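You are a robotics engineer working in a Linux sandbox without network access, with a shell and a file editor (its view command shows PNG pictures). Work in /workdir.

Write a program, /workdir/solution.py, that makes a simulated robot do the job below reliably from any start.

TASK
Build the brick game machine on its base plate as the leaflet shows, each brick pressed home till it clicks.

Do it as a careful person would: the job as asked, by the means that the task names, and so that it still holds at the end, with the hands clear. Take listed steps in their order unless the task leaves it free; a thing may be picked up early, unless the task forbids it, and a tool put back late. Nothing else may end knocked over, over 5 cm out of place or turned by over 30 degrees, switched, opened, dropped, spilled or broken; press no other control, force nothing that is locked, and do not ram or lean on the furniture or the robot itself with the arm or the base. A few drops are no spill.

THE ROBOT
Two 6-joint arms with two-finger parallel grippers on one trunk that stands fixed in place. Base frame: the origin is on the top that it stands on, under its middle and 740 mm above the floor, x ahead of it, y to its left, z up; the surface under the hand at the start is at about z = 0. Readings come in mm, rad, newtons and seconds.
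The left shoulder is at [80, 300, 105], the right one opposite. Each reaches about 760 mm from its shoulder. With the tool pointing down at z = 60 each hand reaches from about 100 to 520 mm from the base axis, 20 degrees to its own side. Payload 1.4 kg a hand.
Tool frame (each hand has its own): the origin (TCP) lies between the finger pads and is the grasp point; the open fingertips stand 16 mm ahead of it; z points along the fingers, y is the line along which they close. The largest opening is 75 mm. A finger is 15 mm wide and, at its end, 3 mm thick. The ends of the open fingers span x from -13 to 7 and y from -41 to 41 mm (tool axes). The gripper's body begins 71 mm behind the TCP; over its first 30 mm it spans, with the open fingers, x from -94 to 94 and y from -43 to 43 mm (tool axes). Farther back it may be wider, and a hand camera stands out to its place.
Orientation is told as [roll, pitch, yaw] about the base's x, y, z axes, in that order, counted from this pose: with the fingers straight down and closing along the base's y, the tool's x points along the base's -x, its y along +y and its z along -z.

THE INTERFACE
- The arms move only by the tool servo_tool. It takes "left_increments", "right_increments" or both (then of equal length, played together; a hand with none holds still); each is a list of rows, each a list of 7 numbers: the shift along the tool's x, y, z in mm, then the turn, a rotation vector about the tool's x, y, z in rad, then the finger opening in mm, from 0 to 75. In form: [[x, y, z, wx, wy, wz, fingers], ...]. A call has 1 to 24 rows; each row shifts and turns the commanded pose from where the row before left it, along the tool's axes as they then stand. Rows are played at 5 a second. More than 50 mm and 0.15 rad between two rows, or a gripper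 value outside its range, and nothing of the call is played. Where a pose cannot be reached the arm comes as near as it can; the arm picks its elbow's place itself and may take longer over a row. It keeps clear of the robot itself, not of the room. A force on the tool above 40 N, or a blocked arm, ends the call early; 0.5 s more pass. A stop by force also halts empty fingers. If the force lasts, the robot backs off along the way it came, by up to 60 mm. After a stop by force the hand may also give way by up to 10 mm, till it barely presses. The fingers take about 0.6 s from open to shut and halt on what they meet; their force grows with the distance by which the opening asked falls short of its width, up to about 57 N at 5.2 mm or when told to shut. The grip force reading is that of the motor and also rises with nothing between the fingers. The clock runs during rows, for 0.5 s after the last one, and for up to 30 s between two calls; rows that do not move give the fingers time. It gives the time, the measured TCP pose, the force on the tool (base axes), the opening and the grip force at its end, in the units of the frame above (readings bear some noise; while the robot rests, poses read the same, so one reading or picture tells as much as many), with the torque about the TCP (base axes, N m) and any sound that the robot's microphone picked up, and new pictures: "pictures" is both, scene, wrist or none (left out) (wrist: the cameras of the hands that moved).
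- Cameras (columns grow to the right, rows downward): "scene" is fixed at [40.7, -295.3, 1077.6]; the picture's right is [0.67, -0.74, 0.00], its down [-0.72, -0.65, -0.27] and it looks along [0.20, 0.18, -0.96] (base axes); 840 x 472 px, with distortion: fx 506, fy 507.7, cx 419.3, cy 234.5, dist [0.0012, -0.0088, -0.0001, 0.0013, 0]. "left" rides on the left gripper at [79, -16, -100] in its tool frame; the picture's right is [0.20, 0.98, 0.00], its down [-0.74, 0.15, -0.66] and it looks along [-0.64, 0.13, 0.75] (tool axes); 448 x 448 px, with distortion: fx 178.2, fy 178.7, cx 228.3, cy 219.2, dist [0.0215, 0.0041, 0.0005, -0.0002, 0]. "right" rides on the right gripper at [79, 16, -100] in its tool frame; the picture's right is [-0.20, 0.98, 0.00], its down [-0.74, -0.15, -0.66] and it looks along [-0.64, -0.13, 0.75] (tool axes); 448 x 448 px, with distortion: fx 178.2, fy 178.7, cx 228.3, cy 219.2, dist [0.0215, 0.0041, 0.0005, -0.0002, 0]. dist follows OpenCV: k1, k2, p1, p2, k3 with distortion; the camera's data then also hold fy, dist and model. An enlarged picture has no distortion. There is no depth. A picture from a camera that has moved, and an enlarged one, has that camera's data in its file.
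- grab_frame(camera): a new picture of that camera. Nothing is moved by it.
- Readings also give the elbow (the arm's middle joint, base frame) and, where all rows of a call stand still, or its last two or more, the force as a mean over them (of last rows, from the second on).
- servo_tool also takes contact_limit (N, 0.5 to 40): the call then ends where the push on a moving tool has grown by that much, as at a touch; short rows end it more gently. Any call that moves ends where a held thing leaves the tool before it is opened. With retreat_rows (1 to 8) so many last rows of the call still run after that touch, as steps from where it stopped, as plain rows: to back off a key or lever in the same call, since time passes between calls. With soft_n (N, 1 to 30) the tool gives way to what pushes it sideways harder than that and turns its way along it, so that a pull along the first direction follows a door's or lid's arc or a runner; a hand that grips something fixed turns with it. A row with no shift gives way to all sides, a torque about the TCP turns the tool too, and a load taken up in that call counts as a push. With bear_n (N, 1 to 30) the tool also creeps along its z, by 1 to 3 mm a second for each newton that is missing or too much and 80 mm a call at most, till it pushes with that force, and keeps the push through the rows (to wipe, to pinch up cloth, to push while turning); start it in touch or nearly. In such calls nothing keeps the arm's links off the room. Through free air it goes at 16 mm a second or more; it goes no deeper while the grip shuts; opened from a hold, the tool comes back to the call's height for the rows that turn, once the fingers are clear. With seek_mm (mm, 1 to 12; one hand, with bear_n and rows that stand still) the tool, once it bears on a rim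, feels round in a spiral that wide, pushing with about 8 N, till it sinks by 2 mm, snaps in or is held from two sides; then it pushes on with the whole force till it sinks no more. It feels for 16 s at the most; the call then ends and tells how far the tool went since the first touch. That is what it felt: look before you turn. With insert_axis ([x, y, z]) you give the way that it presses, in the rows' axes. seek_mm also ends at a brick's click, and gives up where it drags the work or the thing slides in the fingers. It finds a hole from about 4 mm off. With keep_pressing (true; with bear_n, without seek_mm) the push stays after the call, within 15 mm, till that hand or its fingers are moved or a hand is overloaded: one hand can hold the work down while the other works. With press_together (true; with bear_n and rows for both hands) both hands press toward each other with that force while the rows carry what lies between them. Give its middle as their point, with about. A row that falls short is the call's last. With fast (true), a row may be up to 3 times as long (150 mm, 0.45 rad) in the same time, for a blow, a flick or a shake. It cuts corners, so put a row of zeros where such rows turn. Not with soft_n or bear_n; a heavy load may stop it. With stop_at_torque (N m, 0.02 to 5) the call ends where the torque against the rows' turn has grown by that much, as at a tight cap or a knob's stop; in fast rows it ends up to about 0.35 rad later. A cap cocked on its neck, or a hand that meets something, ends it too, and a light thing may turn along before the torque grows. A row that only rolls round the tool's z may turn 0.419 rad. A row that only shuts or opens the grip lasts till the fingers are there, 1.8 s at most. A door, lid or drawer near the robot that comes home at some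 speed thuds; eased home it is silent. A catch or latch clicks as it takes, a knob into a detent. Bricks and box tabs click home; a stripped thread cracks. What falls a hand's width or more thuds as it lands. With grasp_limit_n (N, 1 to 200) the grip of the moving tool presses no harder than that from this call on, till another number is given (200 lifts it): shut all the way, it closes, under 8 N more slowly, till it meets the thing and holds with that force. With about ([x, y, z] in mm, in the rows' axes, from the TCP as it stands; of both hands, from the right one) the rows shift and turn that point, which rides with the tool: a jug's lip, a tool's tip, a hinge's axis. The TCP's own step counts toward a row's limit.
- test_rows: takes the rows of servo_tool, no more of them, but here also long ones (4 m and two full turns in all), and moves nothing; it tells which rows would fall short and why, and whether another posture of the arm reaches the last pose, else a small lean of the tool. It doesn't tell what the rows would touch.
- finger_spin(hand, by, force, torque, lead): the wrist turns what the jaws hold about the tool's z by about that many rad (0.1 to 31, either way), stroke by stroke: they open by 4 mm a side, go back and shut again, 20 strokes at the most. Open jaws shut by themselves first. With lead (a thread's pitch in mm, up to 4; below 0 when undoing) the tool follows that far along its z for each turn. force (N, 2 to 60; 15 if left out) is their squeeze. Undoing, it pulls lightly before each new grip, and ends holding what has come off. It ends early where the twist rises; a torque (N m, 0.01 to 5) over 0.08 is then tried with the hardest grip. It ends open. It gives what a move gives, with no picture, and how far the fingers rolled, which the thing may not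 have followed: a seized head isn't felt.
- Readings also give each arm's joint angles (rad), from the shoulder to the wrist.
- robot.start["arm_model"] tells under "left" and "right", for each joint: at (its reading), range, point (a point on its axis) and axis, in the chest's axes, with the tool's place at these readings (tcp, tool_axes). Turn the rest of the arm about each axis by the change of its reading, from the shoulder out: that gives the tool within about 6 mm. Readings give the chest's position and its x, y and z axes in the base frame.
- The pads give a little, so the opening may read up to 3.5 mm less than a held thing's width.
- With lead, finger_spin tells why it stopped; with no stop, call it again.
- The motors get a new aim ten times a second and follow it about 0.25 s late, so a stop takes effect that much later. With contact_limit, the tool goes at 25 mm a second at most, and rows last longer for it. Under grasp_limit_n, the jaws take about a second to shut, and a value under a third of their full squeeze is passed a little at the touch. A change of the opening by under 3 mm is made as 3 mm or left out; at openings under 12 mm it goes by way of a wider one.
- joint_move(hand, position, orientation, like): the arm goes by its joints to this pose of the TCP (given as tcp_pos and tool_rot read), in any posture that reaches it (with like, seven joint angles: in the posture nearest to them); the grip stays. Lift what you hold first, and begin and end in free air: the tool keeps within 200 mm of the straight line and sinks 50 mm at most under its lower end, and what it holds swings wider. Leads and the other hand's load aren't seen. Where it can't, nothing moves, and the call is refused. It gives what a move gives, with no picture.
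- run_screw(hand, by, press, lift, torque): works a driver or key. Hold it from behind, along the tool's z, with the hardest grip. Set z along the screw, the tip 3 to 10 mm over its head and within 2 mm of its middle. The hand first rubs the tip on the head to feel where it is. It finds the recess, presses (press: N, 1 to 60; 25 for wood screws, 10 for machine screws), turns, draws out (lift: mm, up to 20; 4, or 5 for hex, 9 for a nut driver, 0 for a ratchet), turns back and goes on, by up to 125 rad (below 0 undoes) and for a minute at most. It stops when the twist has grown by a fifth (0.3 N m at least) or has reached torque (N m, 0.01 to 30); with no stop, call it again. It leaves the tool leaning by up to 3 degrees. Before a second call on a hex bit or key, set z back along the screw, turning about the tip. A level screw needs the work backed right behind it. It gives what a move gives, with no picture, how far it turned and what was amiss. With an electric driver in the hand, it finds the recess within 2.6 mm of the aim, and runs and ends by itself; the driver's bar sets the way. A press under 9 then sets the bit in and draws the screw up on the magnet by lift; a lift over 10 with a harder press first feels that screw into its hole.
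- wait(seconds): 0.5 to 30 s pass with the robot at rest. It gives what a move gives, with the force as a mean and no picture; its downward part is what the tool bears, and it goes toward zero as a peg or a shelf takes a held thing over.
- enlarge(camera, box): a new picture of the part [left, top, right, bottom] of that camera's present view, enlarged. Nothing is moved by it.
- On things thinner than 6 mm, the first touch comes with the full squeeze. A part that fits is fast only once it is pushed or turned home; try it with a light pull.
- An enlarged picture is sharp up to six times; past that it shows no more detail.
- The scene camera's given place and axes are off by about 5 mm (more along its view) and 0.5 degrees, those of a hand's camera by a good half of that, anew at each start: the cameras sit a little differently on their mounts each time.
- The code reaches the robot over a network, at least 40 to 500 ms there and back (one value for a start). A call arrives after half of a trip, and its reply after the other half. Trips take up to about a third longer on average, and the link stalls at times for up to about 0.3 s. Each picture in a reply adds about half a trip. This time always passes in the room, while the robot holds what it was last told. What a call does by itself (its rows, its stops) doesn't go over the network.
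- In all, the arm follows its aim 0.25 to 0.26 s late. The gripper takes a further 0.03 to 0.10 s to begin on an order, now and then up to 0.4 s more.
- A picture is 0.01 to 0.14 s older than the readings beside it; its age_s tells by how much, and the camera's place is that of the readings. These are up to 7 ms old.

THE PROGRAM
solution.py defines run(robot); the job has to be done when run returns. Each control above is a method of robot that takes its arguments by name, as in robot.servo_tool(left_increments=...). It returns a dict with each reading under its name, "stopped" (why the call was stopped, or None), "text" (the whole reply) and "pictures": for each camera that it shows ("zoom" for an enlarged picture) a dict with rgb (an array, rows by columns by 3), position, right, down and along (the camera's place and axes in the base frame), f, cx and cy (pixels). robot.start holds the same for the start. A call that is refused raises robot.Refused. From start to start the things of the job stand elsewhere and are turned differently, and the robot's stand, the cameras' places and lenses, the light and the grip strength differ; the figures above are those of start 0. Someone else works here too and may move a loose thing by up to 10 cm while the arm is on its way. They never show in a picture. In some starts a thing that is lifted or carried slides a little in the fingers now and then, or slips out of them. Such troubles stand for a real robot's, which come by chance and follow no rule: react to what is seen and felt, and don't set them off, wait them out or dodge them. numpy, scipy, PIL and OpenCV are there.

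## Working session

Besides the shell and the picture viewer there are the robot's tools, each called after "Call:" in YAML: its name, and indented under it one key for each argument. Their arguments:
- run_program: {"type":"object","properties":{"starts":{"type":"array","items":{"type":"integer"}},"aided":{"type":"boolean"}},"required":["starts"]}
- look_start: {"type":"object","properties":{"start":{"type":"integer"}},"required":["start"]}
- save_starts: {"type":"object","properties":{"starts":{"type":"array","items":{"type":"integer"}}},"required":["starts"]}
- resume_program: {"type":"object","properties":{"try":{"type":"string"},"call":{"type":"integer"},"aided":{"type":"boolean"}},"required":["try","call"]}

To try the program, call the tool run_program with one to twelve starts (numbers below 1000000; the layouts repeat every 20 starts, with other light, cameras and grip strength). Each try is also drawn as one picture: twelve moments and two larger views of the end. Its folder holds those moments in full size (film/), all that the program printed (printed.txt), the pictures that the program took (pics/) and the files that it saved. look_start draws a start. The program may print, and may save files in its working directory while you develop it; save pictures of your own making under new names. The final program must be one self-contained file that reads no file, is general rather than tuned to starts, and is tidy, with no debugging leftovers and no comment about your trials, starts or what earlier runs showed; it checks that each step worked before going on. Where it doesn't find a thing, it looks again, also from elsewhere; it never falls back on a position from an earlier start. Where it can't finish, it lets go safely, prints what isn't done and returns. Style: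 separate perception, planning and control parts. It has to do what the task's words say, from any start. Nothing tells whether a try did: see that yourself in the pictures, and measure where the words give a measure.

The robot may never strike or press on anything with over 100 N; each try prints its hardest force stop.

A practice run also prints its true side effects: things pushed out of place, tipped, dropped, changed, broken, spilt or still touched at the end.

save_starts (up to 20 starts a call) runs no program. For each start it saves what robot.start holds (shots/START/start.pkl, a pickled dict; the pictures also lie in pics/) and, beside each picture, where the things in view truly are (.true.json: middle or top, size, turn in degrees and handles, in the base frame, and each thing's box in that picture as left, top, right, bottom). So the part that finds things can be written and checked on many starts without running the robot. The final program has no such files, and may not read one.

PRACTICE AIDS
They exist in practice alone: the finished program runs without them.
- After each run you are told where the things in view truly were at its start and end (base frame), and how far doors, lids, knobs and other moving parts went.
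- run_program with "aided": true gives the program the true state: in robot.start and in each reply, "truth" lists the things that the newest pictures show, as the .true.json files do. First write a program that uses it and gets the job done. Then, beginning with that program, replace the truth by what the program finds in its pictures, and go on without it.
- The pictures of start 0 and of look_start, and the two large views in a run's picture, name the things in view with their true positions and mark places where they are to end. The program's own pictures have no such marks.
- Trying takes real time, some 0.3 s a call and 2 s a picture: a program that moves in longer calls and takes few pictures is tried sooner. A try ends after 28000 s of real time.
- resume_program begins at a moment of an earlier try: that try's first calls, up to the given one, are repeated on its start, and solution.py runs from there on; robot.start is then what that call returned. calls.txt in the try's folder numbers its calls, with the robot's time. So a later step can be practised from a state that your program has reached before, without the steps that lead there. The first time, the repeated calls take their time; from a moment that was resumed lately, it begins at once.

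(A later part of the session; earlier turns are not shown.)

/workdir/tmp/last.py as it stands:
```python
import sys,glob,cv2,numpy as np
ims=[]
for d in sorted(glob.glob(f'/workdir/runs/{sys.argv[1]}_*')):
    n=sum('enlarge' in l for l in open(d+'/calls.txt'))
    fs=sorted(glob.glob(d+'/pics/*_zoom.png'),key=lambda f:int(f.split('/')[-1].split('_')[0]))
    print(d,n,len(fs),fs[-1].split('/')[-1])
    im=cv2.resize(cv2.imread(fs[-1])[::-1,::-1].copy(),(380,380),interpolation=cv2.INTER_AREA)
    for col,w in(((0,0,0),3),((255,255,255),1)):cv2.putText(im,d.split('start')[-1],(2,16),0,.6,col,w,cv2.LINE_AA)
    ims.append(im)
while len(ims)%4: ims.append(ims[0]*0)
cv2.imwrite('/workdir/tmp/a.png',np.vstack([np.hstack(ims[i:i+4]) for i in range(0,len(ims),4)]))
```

Call:
run_program:
  starts: [1609,1610,1611,1613,1615,1616,1617,1618,1619]
  aided: false

```text
start 1609: the program ran to its end; ended at 1772 s after 1238 calls; force stops 0; side effects: none; picture: runs/077_start1609/film.png
truly, at the start (base frame, mm): grey base plate middle [362.0, -28.0, 14.0], turned 39.0 degrees; purple two-by-four brick middle [371.0, 323.0, 21.0], turned 16.0 degrees; purple two-by-four brick middle [473.0, 171.0, 21.0], turned 75.0 degrees; black two-by-two brick middle [367.0, 101.0, 21.0], turned -92.0 degrees; purple two-by-four brick middle [523.0, 305.0, 21.0], turned 62.0 degrees; purple one-by-two brick middle [243.0, -346.0, 21.0], turned -141.0 degrees; purple one-by-two brick middle [191.0, -85.0, 12.0], turned -126.0 degrees; purple two-by-four brick middle [513.0, -108.0, 21.0], turned -97.0 degrees; purple two-by-four brick middle [326.0, 210.0, 21.0], turned 168.0 degrees; purple one-by-four brick middle [207.0, -430.0, 17.0], turned 130.0 degrees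; teal two-by-four sloped brick middle [410.0, -349.0, 21.0], turned -46.0 degrees; black two-by-four building plate middle [406.0, -166.0, 14.0], turned 74.0 degrees; red round brick middle [135.0, 144.0, 12.0], turned -172.0 degrees; white one-by-two building plate middle [138.0, -135.0, 5.0], turned -75.0 degrees; teal two-by-four brick middle [318.0, -173.0, 21.0], turned 155.0 degrees; purple one-by-four brick middle [179.0, 106.0, 12.0], turned -170.0 degrees
truly, at the end (base frame, mm): grey base plate middle [365.0, -40.0, 14.0], turned 38.0 degrees; purple two-by-four brick middle [355.0, -27.0, 27.0], turned 38.0 degrees; purple two-by-four brick middle [352.0, -50.0, 66.0], turned -52.0 degrees; black two-by-two brick middle [355.0, -27.0, 46.0], turned -52.0 degrees; purple two-by-four brick middle [378.0, -30.0, 66.0], turned -52.0 degrees; purple one-by-two brick middle [336.0, -42.0, 46.0], turned -52.0 degrees; purple two-by-four brick middle [375.0, -53.0, 46.0], turned -142.0 degrees; purple two-by-four brick middle [375.0, -53.0, 27.0], turned 38.0 degrees; purple one-by-four brick middle [380.0, -59.0, 123.0], turned 38.0 degrees; teal two-by-four sloped brick middle [365.0, -40.0, 85.0], turned 128.0 degrees; black two-by-four building plate middle [346.0, -15.0, 78.0], turned 38.0 degrees; red round brick middle [360.0, 6.0, 91.0], turned -135.0 degrees; white one-by-two building plate middle [328.0, -18.0, 85.0], turned 37.0 degrees; teal two-by-four brick middle [375.0, -53.0, 104.0], turned -142.0 degrees; purple one-by-four brick middle [380.0, -59.0, 85.0], turned -142.0 degrees; yellow two-by-four brick middle [365.0, -40.0, 123.0], turned 38.0 degrees
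Step 2: the purple 2x4 brick is on
Step 2: the purple 2x4 brick is on
Step 3: the purple 2x4 brick is on
Step 3: the black 2x2 brick is on
Step 4: the purple 1x2 brick is on
Step 4: the purple 1x2 brick is on
Step 5: the purple 2x4 brick is on
Step 5: the purple 2x4 brick is on
Step 6: the purple 1x4 brick is on
Step 6: the teal sloped brick is on
Step 7: the black 2x4 plate is on
Step 8: the white 1x2 plate is on
Step 8: the red round brick is on
Step 9: the teal 2x4 brick is on
Step 10: the purple 1x4 brick is on
Step 10: the yellow 2x4 brick is on
Step 11: the purple 2x4 plate is on

start 1610: the program ran to its end; ended at 2014 s after 1329 calls; force stops 1, the hardest at 40 N; side effects: none; picture: runs/077_start1610/film.png
truly, at the start (base frame, mm): grey base plate middle [349.0, -151.0, 14.0], turned -106.0 degrees; purple two-by-four brick middle [539.0, 191.0, 18.0], turned -43.0 degrees; purple two-by-four brick middle [314.0, 91.0, 21.0], turned 52.0 degrees; black two-by-two brick middle [269.0, 275.0, 21.0], turned -37.0 degrees; purple two-by-four brick middle [503.0, 275.0, 21.0], turned -19.0 degrees; purple one-by-two brick middle [215.0, -193.0, 18.0], turned 144.0 degrees; purple two-by-four brick middle [446.0, -5.0, 21.0], turned -127.0 degrees; purple two-by-four brick middle [407.0, 293.0, 19.0], turned 96.0 degrees; purple one-by-four brick middle [211.0, -354.0, 18.0], turned -162.0 degrees; teal two-by-four sloped brick middle [312.0, -401.0, 21.0], turned -177.0 degrees; black two-by-four building plate middle [443.0, -359.0, 14.0], turned -84.0 degrees; red round brick middle [197.0, 86.0, 12.0], turned 88.0 degrees; white one-by-two building plate middle [102.0, 147.0, 5.0], turned -172.0 degrees; teal two-by-four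 brick middle [365.0, -52.0, 21.0], turned -165.0 degrees; purple one-by-four brick middle [145.0, 44.0, 12.0], turned 134.0 degrees; yellow two-by-four brick middle [375.0, -398.0, 21.0], turned 96.0 degrees
truly, at the end (base frame, mm): grey base plate middle [378.0, -139.0, 14.0], turned -101.0 degrees; purple two-by-four brick middle [375.0, -155.0, 66.0], turned -11.0 degrees; purple two-by-four brick middle [394.0, -142.0, 27.0], turned 79.0 degrees; black two-by-two brick middle [362.0, -136.0, 46.0], turned -101.0 degrees; purple two-by-four brick middle [394.0, -142.0, 46.0], turned -101.0 degrees; purple one-by-two brick middle [367.0, -112.0, 46.0], turned 169.0 degrees; purple one-by-two brick middle [358.0, -159.0, 46.0], turned -11.0 degrees; purple two-by-four brick middle [362.0, -136.0, 27.0], turned -101.0 degrees; purple two-by-four brick middle [381.0, -123.0, 66.0], turned -11.0 degrees; purple one-by-four brick middle [402.0, -144.0, 123.0], turned -101.0 degrees; teal two-by-four sloped brick middle [378.0, -139.0, 85.0], turned 169.0 degrees; black two-by-four building plate middle [347.0, -133.0, 78.0], turned -101.0 degrees; red round brick middle [343.0, -108.0, 91.0], turned 1.0 degrees; white one-by-two building plate middle [336.0, -147.0, 85.0], turned 79.0 degrees; teal two-by-four brick middle [394.0, -142.0, 104.0], turned 79.0 degrees; purple one-by-four brick middle [402.0, -144.0, 85.0], turned 79.0 degrees
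Step 2: the purple 2x4 brick is on
Step 2: the purple 2x4 brick is on
Step 3: the purple 2x4 brick is on
Step 3: the black 2x2 brick is on
Step 4: the purple 1x2 brick is on
Step 4: the purple 1x2 brick is on
Step 5: the purple 2x4 brick is on
Step 5: the purple 2x4 brick is on
Step 6: the purple 1x4 brick is on
Step 6: the teal sloped brick is on
Step 7: the black 2x4 plate is on
Step 8: the white 1x2 plate is on
Step 8: the red round brick is on
Step 9: the teal 2x4 brick is on
Step 10: the purple 1x4 brick is on
Step 10: the yellow 2x4 brick is on
Step 11: the purple 2x4 plate is on

start 1611: the program ran to its end; ended at 2259 s after 1402 calls; force stops 0; side effects: none; picture: runs/077_start1611/film.png
truly, at the start (base frame, mm): grey base plate middle [330.0, -62.0, 14.0], turned 86.0 degrees; purple two-by-four brick middle [445.0, 290.0, 20.0], turned -124.0 degrees; purple two-by-four brick middle [371.0, 275.0, 21.0], turned 90.0 degrees; black two-by-two brick middle [399.0, 34.0, 21.0], turned -59.0 degrees; purple two-by-four brick middle [520.0, 167.0, 21.0], turned 84.0 degrees; purple one-by-two brick middle [288.0, -460.0, 21.0], turned 150.0 degrees; purple one-by-two brick middle [199.0, -23.0, 8.0], turned -92.0 degrees; purple two-by-four brick middle [481.0, 71.0, 21.0], turned -3.0 degrees; purple two-by-four brick middle [427.0, 190.0, 21.0], turned -37.0 degrees; purple one-by-four brick middle [96.0, -459.0, 12.0], turned 2.0 degrees; teal two-by-four sloped brick middle [313.0, -387.0, 21.0], turned -174.0 degrees; black two-by-four building plate middle [335.0, -201.0, 14.0], turned 65.0 degrees; red round brick middle [187.0, -228.0, 12.0], turned -60.0 degrees; white one-by-two building plate middle [218.0, 132.0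, 12.0], turned 170.0 degrees; teal two-by-four brick middle [488.0, -348.0, 21.0], turned 131.0 degrees; purple one-by-four brick middle [230.0, 214.0, 21.0], turned 118.0 degrees
truly, at the end (base frame, mm): grey base plate middle [338.0, -60.0, 14.0], turned 87.0 degrees; purple two-by-four brick middle [339.0, -44.0, 66.0], turned 177.0 degrees; purple two-by-four brick middle [322.0, -59.0, 27.0], turned 87.0 degrees; purple two-by-four brick middle [337.0, -76.0, 66.0], turned -3.0 degrees; purple one-by-two brick middle [321.0, -83.0, 46.0], turned -3.0 degrees; purple two-by-four brick middle [354.0, -61.0, 46.0], turned -93.0 degrees; purple two-by-four brick middle [354.0, -61.0, 27.0], turned -93.0 degrees; purple one-by-four brick middle [362.0, -62.0, 85.0], turned -93.0 degrees; teal two-by-four sloped brick middle [338.0, -60.0, 85.0], turned 177.0 degrees; black two-by-four building plate middle [306.0, -59.0, 78.0], turned 87.0 degrees; red round brick middle [300.0, -34.0, 91.0], turned -88.0 degrees; white one-by-two building plate middle [298.0, -74.0, 85.0], turned 87.0 degrees; teal two-by-four brick middle [354.0, -61.0, 104.0], turned -93.0 degrees; purple one-by-four brick middle [362.0, -62.0, 123.0], turned 87.0 degrees; yellow two-by-four brick middle [339.0, -60.0, 123.0], turned -93.0 degrees; purple two-by-four building plate middle [355.0, -61.0, 136.0], turned 87.0 degrees
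Step 2: the purple 2x4 brick is on
Step 2: the purple 2x4 brick is on
Step 3: the purple 2x4 brick is on
Step 3: the black 2x2 brick is on
Step 4: the purple 1x2 brick is on
Step 4: the purple 1x2 brick is on
Step 5: the purple 2x4 brick is on
Setback: the purple 2x4 brick was lost from sight
Step 5: the purple 2x4 brick is on
Step 6: the purple 1x4 brick is on
Step 6: the teal sloped brick is on
Step 7: the black 2x4 plate is on
Step 8: the white 1x2 plate is on
Step 8: the red round brick is on
Step 9: the teal 2x4 brick is on
Step 10: the purple 1x4 brick is on
Step 10: the yellow 2x4 brick is on
Step 11: the purple 2x4 plate is on

start 1613: the program ran to its end; ended at 1755 s after 1494 calls; force stops 0; side effects: none; picture: runs/077_start1613/film.png
truly, at the start (base frame, mm): grey base plate middle [399.0, 40.0, 14.0], turned -32.0 degrees; purple two-by-four brick middle [330.0, 429.0, 21.0], turned -58.0 degrees; purple two-by-four brick middle [394.0, 280.0, 21.0], turned 76.0 degrees; black two-by-two brick middle [325.0, 324.0, 21.0], turned -135.0 degrees; purple two-by-four brick middle [247.0, 432.0, 21.0], turned -155.0 degrees; purple one-by-two brick middle [215.0, -273.0, 17.0], turned -33.0 degrees; purple one-by-two brick middle [205.0, -91.0, 8.0], turned 59.0 degrees; purple two-by-four brick middle [485.0, 227.0, 21.0], turned -4.0 degrees; purple two-by-four brick middle [489.0, 410.0, 21.0], turned -135.0 degrees; purple one-by-four brick middle [235.0, -338.0, 21.0], turned 79.0 degrees; teal two-by-four sloped brick middle [320.0, -214.0, 21.0], turned 0.0 degrees; black two-by-four building plate middle [432.0, -225.0, 14.0], turned 180.0 degrees; red round brick middle [309.0, 197.0, 21.0], turned 166.0 degrees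; white one-by-two building plate middle [200.0, 160.0, 5.0], turned 30.0 degrees; teal two-by-four brick middle [321.0, -116.0, 21.0], turned 93.0 degrees; purple one-by-four brick middle [279.0, 153.0, 21.0], turned -22.0 degrees
truly, at the end (base frame, mm): grey base plate middle [413.0, 54.0, 14.0], turned -32.0 degrees; purple two-by-four brick middle [426.0, 46.0, 46.0], turned -122.0 degrees; purple two-by-four brick middle [426.0, 46.0, 27.0], turned -122.0 degrees; black two-by-two brick middle [399.0, 63.0, 46.0], turned 148.0 degrees; purple two-by-four brick middle [399.0, 63.0, 27.0], turned 58.0 degrees; purple one-by-two brick middle [412.0, 83.0, 46.0], turned -32.0 degrees; purple one-by-two brick middle [387.0, 42.0, 46.0], turned 148.0 degrees; purple two-by-four brick middle [421.0, 68.0, 66.0], turned -32.0 degrees; purple two-by-four brick middle [404.0, 41.0, 66.0], turned 148.0 degrees; purple one-by-four brick middle [433.0, 41.0, 123.0], turned 58.0 degrees; teal two-by-four sloped brick middle [413.0, 54.0, 85.0], turned 148.0 degrees; black two-by-four building plate middle [386.0, 71.0, 78.0], turned -122.0 degrees; red round brick middle [391.0, 95.0, 91.0], turned 61.0 degrees; white one-by-two building plate middle [370.0, 61.0, 85.0], turned 58.0 degrees; teal two-by-four brick middle [427.0, 46.0, 104.0], turned 58.0 degrees; purple one-by-four brick middle [433.0, 42.0, 85.0], turned 58.0 degrees
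Step 2: the purple 2x4 brick is on
Step 2: the purple 2x4 brick is on
Step 3: the purple 2x4 brick is on
Step 3: the black 2x2 brick is on
Step 4: the purple 1x2 brick is on
Setback: the purple 1x2 brick pushes the model along
Step 4: the purple 1x2 brick is on
Step 5: the purple 2x4 brick is on
Step 5: the purple 2x4 brick is on
Step 6: the purple 1x4 brick is on
Step 6: the teal sloped brick is on
Step 7: the black 2x4 plate is on
Step 8: the white 1x2 plate is on
Step 8: the red round brick is on
Step 9: the teal 2x4 brick is on
Setback: the right arm does not reach
Step 10: the purple 1x4 brick is on
Step 10: the yellow 2x4 brick is on
Step 11: the purple 2x4 plate is on

start 1615: the program ran to its end; ended at 1673 s after 1222 calls; force stops 0; side effects: none; picture: runs/077_start1615/film.png
truly, at the start (base frame, mm): grey base plate middle [349.0, 38.0, 14.0], turned 94.0 degrees; purple two-by-four brick middle [529.0, 269.0, 20.0], turned -13.0 degrees; purple two-by-four brick middle [385.0, 379.0, 21.0], turned -17.0 degrees; black two-by-two brick middle [372.0, 125.0, 21.0], turned 55.0 degrees; purple two-by-four brick middle [383.0, 282.0, 21.0], turned 41.0 degrees; purple one-by-two brick middle [288.0, -392.0, 21.0], turned 28.0 degrees; purple one-by-two brick middle [156.0, 140.0, 12.0], turned -151.0 degrees; purple two-by-four brick middle [460.0, -23.0, 21.0], turned -61.0 degrees; purple two-by-four brick middle [398.0, 186.0, 21.0], turned -167.0 degrees; purple one-by-four brick middle [228.0, -357.0, 21.0], turned -99.0 degrees; teal two-by-four sloped brick middle [317.0, -291.0, 21.0], turned -5.0 degrees; black two-by-four building plate middle [360.0, -176.0, 14.0], turned -143.0 degrees; white one-by-two building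 plate middle [187.0, 0.0, 5.0], turned -112.0 degrees; teal two-by-four brick middle [370.0, -258.0, 21.0], turned -80.0 degrees; purple one-by-four brick middle [217.0, 193.0, 19.0], turned 22.0 degrees; yellow two-by-four brick middle [444.0, -255.0, 21.0], turned 137.0 degrees
truly, at the end (base frame, mm): grey base plate middle [341.0, 40.0, 14.0], turned 92.0 degrees; purple two-by-four brick middle [341.0, 24.0, 66.0], turned -178.0 degrees; purple two-by-four brick middle [357.0, 40.0, 27.0], turned -88.0 degrees; black two-by-two brick middle [325.0, 39.0, 46.0], turned 2.0 degrees; purple two-by-four brick middle [357.0, 40.0, 46.0], turned -88.0 degrees; purple one-by-two brick middle [324.0, 63.0, 46.0], turned -178.0 degrees; purple two-by-four brick middle [325.0, 39.0, 27.0], turned -88.0 degrees; purple two-by-four brick middle [340.0, 56.0, 66.0], turned -178.0 degrees; purple one-by-four brick middle [365.0, 41.0, 123.0], turned 93.0 degrees; teal two-by-four sloped brick middle [341.0, 40.0, 85.0], turned -177.0 degrees; black two-by-four building plate middle [309.0, 38.0, 78.0], turned -88.0 degrees; red round brick middle [300.0, 62.0, 91.0], turned 155.0 degrees; white one-by-two building plate middle [301.0, 22.0, 85.0], turned -88.0 degrees; teal two-by-four brick middle [357.0, 40.0, 104.0], turned 92.0 degrees; purple one-by-four brick middle [365.0, 41.0, 85.0], turned -87.0 degrees; yellow two-by-four brick middle [341.0, 40.0, 123.0], turned 93.0 degrees
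Setback: the purple 2x4 brick does not lie as it was seen before
Step 2: the purple 2x4 brick is on
Step 2: the purple 2x4 brick is on
Step 3: the purple 2x4 brick is on
Step 3: the black 2x2 brick is on
Step 4: the purple 1x2 brick is on
Step 4: the purple 1x2 brick is on
Step 5: the purple 2x4 brick is on
Step 5: the purple 2x4 brick is on
Step 6: the purple 1x4 brick is on
Step 6: the teal sloped brick is on
Step 7: the black 2x4 plate is on
Step 8: the white 1x2 plate is on
Step 8: the red round brick is on
Step 9: the teal 2x4 brick is on
Step 10: the purple 1x4 brick is on
Step 10: the yellow 2x4 brick is on
Step 11: the purple 2x4 plate is on

start 1616: the program ran to its end; ended at 1865 s after 1379 calls; force stops 0; side effects: none; picture: runs/077_start1616/film.png
truly, at the start (base frame, mm): grey base plate middle [265.0, -69.0, 14.0], turned -111.0 degrees; purple two-by-four brick middle [398.0, 352.0, 17.0], turned 9.0 degrees; purple two-by-four brick middle [277.0, 342.0, 19.0], turned 125.0 degrees; black two-by-two brick middle [274.0, -167.0, 21.0], turned -117.0 degrees; purple two-by-four brick middle [465.0, 215.0, 21.0], turned -3.0 degrees; purple one-by-two brick middle [211.0, -308.0, 21.0], turned -97.0 degrees; purple one-by-two brick middle [161.0, -268.0, 17.0], turned 149.0 degrees; purple two-by-four brick middle [409.0, 101.0, 21.0], turned 129.0 degrees; purple two-by-four brick middle [272.0, 154.0, 21.0], turned 92.0 degrees; purple one-by-four brick middle [154.0, -437.0, 8.0], turned 78.0 degrees; teal two-by-four sloped brick middle [434.0, -305.0, 21.0], turned 84.0 degrees; black two-by-four building plate middle [286.0, -331.0, 14.0], turned 91.0 degrees; red round brick middle [147.0, 53.0, 8.0], turned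 88.0 degrees; white one-by-two building plate middle [165.0, -5.0, 11.0], turned 132.0 degrees; teal two-by-four brick middle [371.0, -404.0, 21.0], turned -123.0 degrees; purple one-by-four brick middle [131.0, 103.0, 12.0], turned 3.0 degrees
truly, at the end (base frame, mm): grey base plate middle [270.0, -67.0, 14.0], turned -110.0 degrees; purple two-by-four brick middle [265.0, -82.0, 66.0], turned 160.0 degrees; purple two-by-four brick middle [276.0, -52.0, 66.0], turned -20.0 degrees; purple two-by-four brick middle [285.0, -72.0, 46.0], turned -110.0 degrees; purple one-by-two brick middle [247.0, -84.0, 46.0], turned -20.0 degrees; purple two-by-four brick middle [255.0, -61.0, 27.0], turned 70.0 degrees; purple two-by-four brick middle [285.0, -72.0, 27.0], turned 70.0 degrees; purple one-by-four brick middle [293.0, -75.0, 123.0], turned -110.0 degrees; teal two-by-four sloped brick middle [270.0, -67.0, 85.0], turned 160.0 degrees; black two-by-four building plate middle [240.0, -56.0, 78.0], turned 70.0 degrees; red round brick middle [241.0, -30.0, 91.0], turned -4.0 degrees; white one-by-two building plate middle [227.0, -68.0, 85.0], turned 70.0 degrees; teal two-by-four brick middle [285.0, -72.0, 104.0], turned -110.0 degrees; purple one-by-four brick middle [293.0, -75.0, 85.0], turned -110.0 degrees; yellow two-by-four brick middle [270.0, -67.0, 123.0], turned -110.0 degrees; purple two-by-four building plate middle [286.0, -72.0, 136.0], turned 70.0 degrees
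Step 2: the purple 2x4 brick is on
Step 2: the purple 2x4 brick is on
Step 3: the purple 2x4 brick is on
Step 3: the black 2x2 brick is on
Step 4: the purple 1x2 brick is on
Step 4: the purple 1x2 brick is on
Step 5: the purple 2x4 brick is on
Step 5: the purple 2x4 brick is on
Step 6: the purple 1x4 brick is on
Step 6: the teal sloped brick is on
Step 7: the black 2x4 plate is on
Step 8: the white 1x2 plate is on
Setback: the fingers did not come into line with the red round brick
Step 8: the red round brick is on
Step 9: the teal 2x4 brick is on
Step 10: the purple 1x4 brick is on
Step 10: the yellow 2x4 brick is on
Step 11: the purple 2x4 plate is on

start 1617: the program ran to its end; ended at 1459 s after 1221 calls; force stops 0; side effects: none; picture: runs/077_start1617/film.png
truly, at the start (base frame, mm): grey base plate middle [371.0, -239.0, 14.0], turned 160.0 degrees; purple two-by-four brick middle [338.0, 85.0, 21.0], turned -150.0 degrees; purple two-by-four brick middle [451.0, 192.0, 19.0], turned -65.0 degrees; black two-by-two brick middle [314.0, -114.0, 21.0], turned -57.0 degrees; purple two-by-four brick middle [516.0, 83.0, 21.0], turned 101.0 degrees; purple one-by-two brick middle [309.0, -589.0, 21.0], turned 92.0 degrees; purple one-by-two brick middle [277.0, -394.0, 21.0], turned -106.0 degrees; purple two-by-four brick middle [498.0, -55.0, 21.0], turned 77.0 degrees; purple two-by-four brick middle [260.0, 212.0, 17.0], turned -45.0 degrees; purple one-by-four brick middle [119.0, -494.0, 12.0], turned 75.0 degrees; teal two-by-four sloped brick middle [459.0, -472.0, 21.0], turned 173.0 degrees; black two-by-four building plate middle [336.0, -373.0, 14.0], turned 73.0 degrees; red round brick middle [209.0, 122.0, 8.0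], turned 90.0 degrees; teal two-by-four brick middle [404.0, -59.0, 21.0], turned -3.0 degrees; purple one-by-four brick middle [209.0, 34.0, 18.0], turned 138.0 degrees; yellow two-by-four brick middle [388.0, -541.0, 21.0], turned -140.0 degrees
truly, at the end (base frame, mm): grey base plate middle [371.0, -242.0, 14.0], turned 159.0 degrees; purple two-by-four brick middle [386.0, -248.0, 27.0], turned -111.0 degrees; purple two-by-four brick middle [365.0, -257.0, 66.0], turned -21.0 degrees; black two-by-two brick middle [356.0, -236.0, 46.0], turned -111.0 degrees; purple two-by-four brick middle [386.0, -248.0, 46.0], turned 69.0 degrees; purple one-by-two brick middle [347.0, -258.0, 46.0], turned 159.0 degrees; purple one-by-two brick middle [364.0, -214.0, 46.0], turned -21.0 degrees; purple two-by-four brick middle [356.0, -236.0, 27.0], turned 69.0 degrees; purple two-by-four brick middle [377.0, -227.0, 66.0], turned 159.0 degrees; purple one-by-four brick middle [393.0, -250.0, 85.0], turned -111.0 degrees; teal two-by-four sloped brick middle [371.0, -242.0, 85.0], turned 159.0 degrees; black two-by-four building plate middle [341.0, -230.0, 78.0], turned 69.0 degrees; red round brick middle [342.0, -205.0, 91.0], turned -4.0 degrees; white one-by-two building plate middle [328.0, -242.0, 85.0], turned 69.0 degrees; teal two-by-four brick middle [386.0, -248.0, 104.0], turned 69.0 degrees; purple one-by-four brick middle [393.0, -250.0, 123.0], turned 69.0 degrees
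Step 2: the purple 2x4 brick is on
Step 2: the purple 2x4 brick is on
Step 3: the purple 2x4 brick is on
Step 3: the black 2x2 brick is on
Step 4: the purple 1x2 brick is on
Step 4: the purple 1x2 brick is on
Step 5: the purple 2x4 brick is on
Step 5: the purple 2x4 brick is on
Step 6: the purple 1x4 brick is on
Step 6: the teal sloped brick is on
Step 7: the black 2x4 plate is on
Step 8: the white 1x2 plate is on
Step 8: the red round brick is on
Step 9: the teal 2x4 brick is on
Step 10: the purple 1x4 brick is on
Step 10: the yellow 2x4 brick is on
Step 11: the purple 2x4 plate is on

start 1618: the program ran to its end; ended at 1664 s after 1346 calls; force stops 0; side effects: none; picture: runs/077_start1618/film.png
truly, at the start (base frame, mm): grey base plate middle [272.0, -10.0, 14.0], turned 105.0 degrees; purple two-by-four brick middle [268.0, 194.0, 21.0], turned 41.0 degrees; purple two-by-four brick middle [423.0, 291.0, 21.0], turned -172.0 degrees; black two-by-two brick middle [348.0, 171.0, 21.0], turned 120.0 degrees; purple two-by-four brick middle [341.0, 287.0, 21.0], turned 113.0 degrees; purple one-by-two brick middle [61.0, -126.0, 12.0], turned -17.0 degrees; purple two-by-four brick middle [431.0, 169.0, 21.0], turned -170.0 degrees; purple two-by-four brick middle [313.0, 376.0, 20.0], turned -69.0 degrees; purple one-by-four brick middle [184.0, -303.0, 21.0], turned 110.0 degrees; teal two-by-four sloped brick middle [312.0, -354.0, 21.0], turned 139.0 degrees; black two-by-four building plate middle [435.0, -291.0, 14.0], turned -22.0 degrees; red round brick middle [164.0, 219.0, 12.0], turned 19.0 degrees; white one-by-two building plate middle [130.0, 153.0, 5.0], turned -73.0 degrees; teal two-by-four brick middle [277.0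, -189.0, 21.0], turned -50.0 degrees; purple one-by-four brick middle [189.0, 137.0, 21.0], turned 83.0 degrees; yellow two-by-four brick middle [356.0, -200.0, 21.0], turned -38.0 degrees
truly, at the end (base frame, mm): grey base plate middle [273.0, -12.0, 14.0], turned 105.0 degrees; purple two-by-four brick middle [289.0, -8.0, 27.0], turned -75.0 degrees; purple two-by-four brick middle [289.0, -8.0, 46.0], turned 105.0 degrees; black two-by-two brick middle [258.0, -17.0, 46.0], turned -165.0 degrees; purple two-by-four brick middle [258.0, -17.0, 27.0], turned 105.0 degrees; purple one-by-two brick middle [252.0, 7.0, 46.0], turned 15.0 degrees; purple one-by-two brick middle [264.0, -40.0, 46.0], turned -164.0 degrees; purple two-by-four brick middle [269.0, 3.0, 66.0], turned -165.0 degrees; purple two-by-four brick middle [278.0, -28.0, 66.0], turned -165.0 degrees; purple one-by-four brick middle [297.0, -6.0, 123.0], turned 105.0 degrees; teal two-by-four sloped brick middle [273.0, -12.0, 85.0], turned -165.0 degrees; black two-by-four building plate middle [243.0, -21.0, 78.0], turned -75.0 degrees; red round brick middle [228.0, 0.0, 91.0], turned -31.0 degrees; white one-by-two building plate middle [239.0, -38.0, 85.0], turned -75.0 degrees; teal two-by-four brick middle [289.0, -8.0, 104.0], turned 105.0 degrees; purple one-by-four brick middle [297.0, -6.0, 85.0], turned 105.0 degrees
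Step 2: the purple 2x4 brick is on
Step 2: the purple 2x4 brick is on
Step 3: the purple 2x4 brick is on
Step 3: the black 2x2 brick is on
Setback: the purple 1x2 brick does not lie as it was seen before
Step 4: the purple 1x2 brick is on
Step 4: the purple 1x2 brick is on
Step 5: the purple 2x4 brick is on
Step 5: the purple 2x4 brick is on
Step 6: the purple 1x4 brick is on
Step 6: the teal sloped brick is on
Step 7: the black 2x4 plate is on
Setback: the fingers did not come into line with the white 1x2 plate
Setback: a part of the model has come loose
Step 8: the white 1x2 plate is on
Step 8: the red round brick is on
Step 9: the teal 2x4 brick is on
Step 10: the purple 1x4 brick is on
Step 10: the yellow 2x4 brick is on
Step 11: the purple 2x4 plate is on

start 1619: the program ran to its end; ended at 1370 s after 1106 calls; force stops 0; side effects: none; picture: runs/077_start1619/film.png
truly, at the start (base frame, mm): grey base plate middle [366.0, 6.0, 14.0], turned 68.0 degrees; purple two-by-four brick middle [426.0, 350.0, 21.0], turned -15.0 degrees; purple two-by-four brick middle [238.0, 382.0, 21.0], turned 162.0 degrees; black two-by-two brick middle [313.0, 110.0, 21.0], turned 118.0 degrees; purple two-by-four brick middle [500.0, 312.0, 21.0], turned -110.0 degrees; purple one-by-two brick middle [302.0, -390.0, 21.0], turned -2.0 degrees; purple one-by-two brick middle [240.0, 25.0, 21.0], turned 174.0 degrees; purple two-by-four brick middle [508.0, 31.0, 21.0], turned 114.0 degrees; purple two-by-four brick middle [322.0, 204.0, 21.0], turned 92.0 degrees; teal two-by-four sloped brick middle [319.0, -286.0, 21.0], turned -26.0 degrees; black two-by-four building plate middle [466.0, -260.0, 14.0], turned 15.0 degrees; white one-by-two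 building plate middle [170.0, -126.0, 5.0], turned -71.0 degrees; teal two-by-four brick middle [363.0, -165.0, 21.0], turned -78.0 degrees; purple one-by-four brick middle [239.0, 129.0, 21.0], turned -125.0 degrees; yellow two-by-four brick middle [388.0, -263.0, 21.0], turned -87.0 degrees; purple two-by-four building plate middle [384.0, 209.0, 14.0], turned 69.0 degrees
truly, at the end (base frame, mm): grey base plate middle [366.0, 1.0, 14.0], turned 71.0 degrees; purple two-by-four brick middle [381.0, -4.0, 27.0], turned -109.0 degrees; purple two-by-four brick middle [351.0, 6.0, 27.0], turned 71.0 degrees; black two-by-two brick middle [351.0, 7.0, 46.0], turned 161.0 degrees; purple two-by-four brick middle [371.0, 16.0, 66.0], turned 161.0 degrees; purple one-by-two brick middle [359.0, 29.0, 46.0], turned 161.0 degrees; purple two-by-four brick middle [361.0, -14.0, 66.0], turned -19.0 degrees; purple two-by-four brick middle [381.0, -4.0, 46.0], turned 71.0 degrees; purple one-by-four brick middle [389.0, -7.0, 123.0], turned -109.0 degrees; teal two-by-four sloped brick middle [366.0, 1.0, 85.0], turned 161.0 degrees; black two-by-four building plate middle [336.0, 12.0, 78.0], turned 71.0 degrees; red round brick middle [336.0, 37.0, 91.0], turned 19.0 degrees; white one-by-two building plate middle [323.0, -1.0, 85.0], turned 71.0 degrees; teal two-by-four brick middle [381.0, -4.0, 104.0], turned -109.0 degrees; purple one-by-four brick middle [389.0, -7.0, 85.0], turned -109.0 degrees; yellow two-by-four brick middle [366.0, 1.0, 123.0], turned -109.0 degrees
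Step 2: the purple 2x4 brick is on
Step 2: the purple 2x4 brick is on
Step 3: the purple 2x4 brick is on
Step 3: the black 2x2 brick is on
Step 4: the purple 1x2 brick is on
Step 4: the purple 1x2 brick is on
Step 5: the purple 2x4 brick is on
Step 5: the purple 2x4 brick is on
Step 6: the purple 1x4 brick is on
Step 6: the teal sloped brick is on
Step 7: the black 2x4 plate is on
Step 8: the white 1x2 plate is on
Step 8: the red round brick is on
Step 9: the teal 2x4 brick is on
Step 10: the purple 1x4 brick is on
Step 10: the yellow 2x4 brick is on
Step 11: the purple 2x4 plate is on
```

```bash
cd /workdir && python3 tmp/last.py 077 >/dev/null; cmp solution.py runs/077_start1619/solution.py && echo "final file = last run"; grep -hv "^Step" runs/073_*/printed.txt runs/077_*/printed.txt | sort | uniq -c; grep -c "^Step" runs/073_*/printed.txt runs/077_*/printed.txt | cut -d: -f2 | sort | uniq -c
```

```text
final file = last run
      3 Setback: a part of the model has come loose
      2 Setback: the base plate was moved while it was measured
      1 Setback: the black 2x2 brick does not lie as it was seen before
      1 Setback: the fingers did not come into line with the red round brick
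      1 Setback: the fingers did not come into line with the white 1x2 plate
      1 Setback: the purple 1x2 brick does not lie as it was seen before
      1 Setback: the purple 1x2 brick pushes the model along
      1 Setback: the purple 1x4 brick does not lie as it was seen before
      1 Setback: the purple 2x4 brick does not lie as it was seen before
      1 Setback: the purple 2x4 brick was lost from sight
      1 Setback: the right arm does not reach
     21 17
```

View /workdir/tmp/a.png

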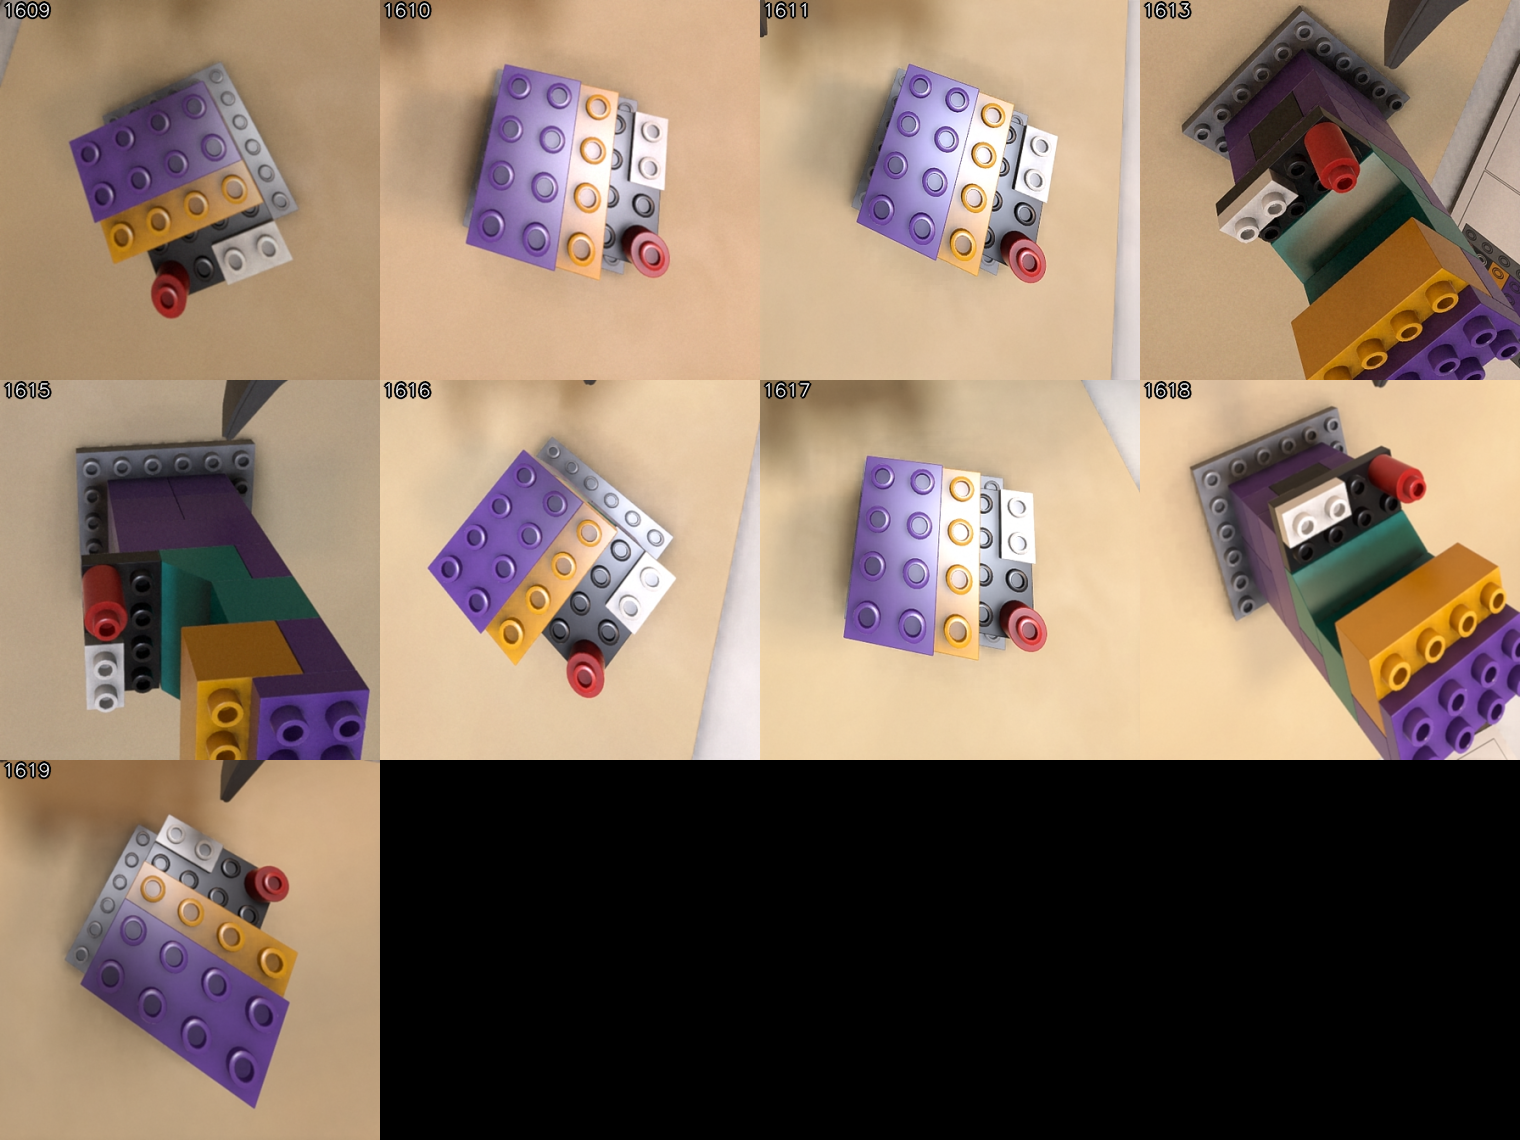

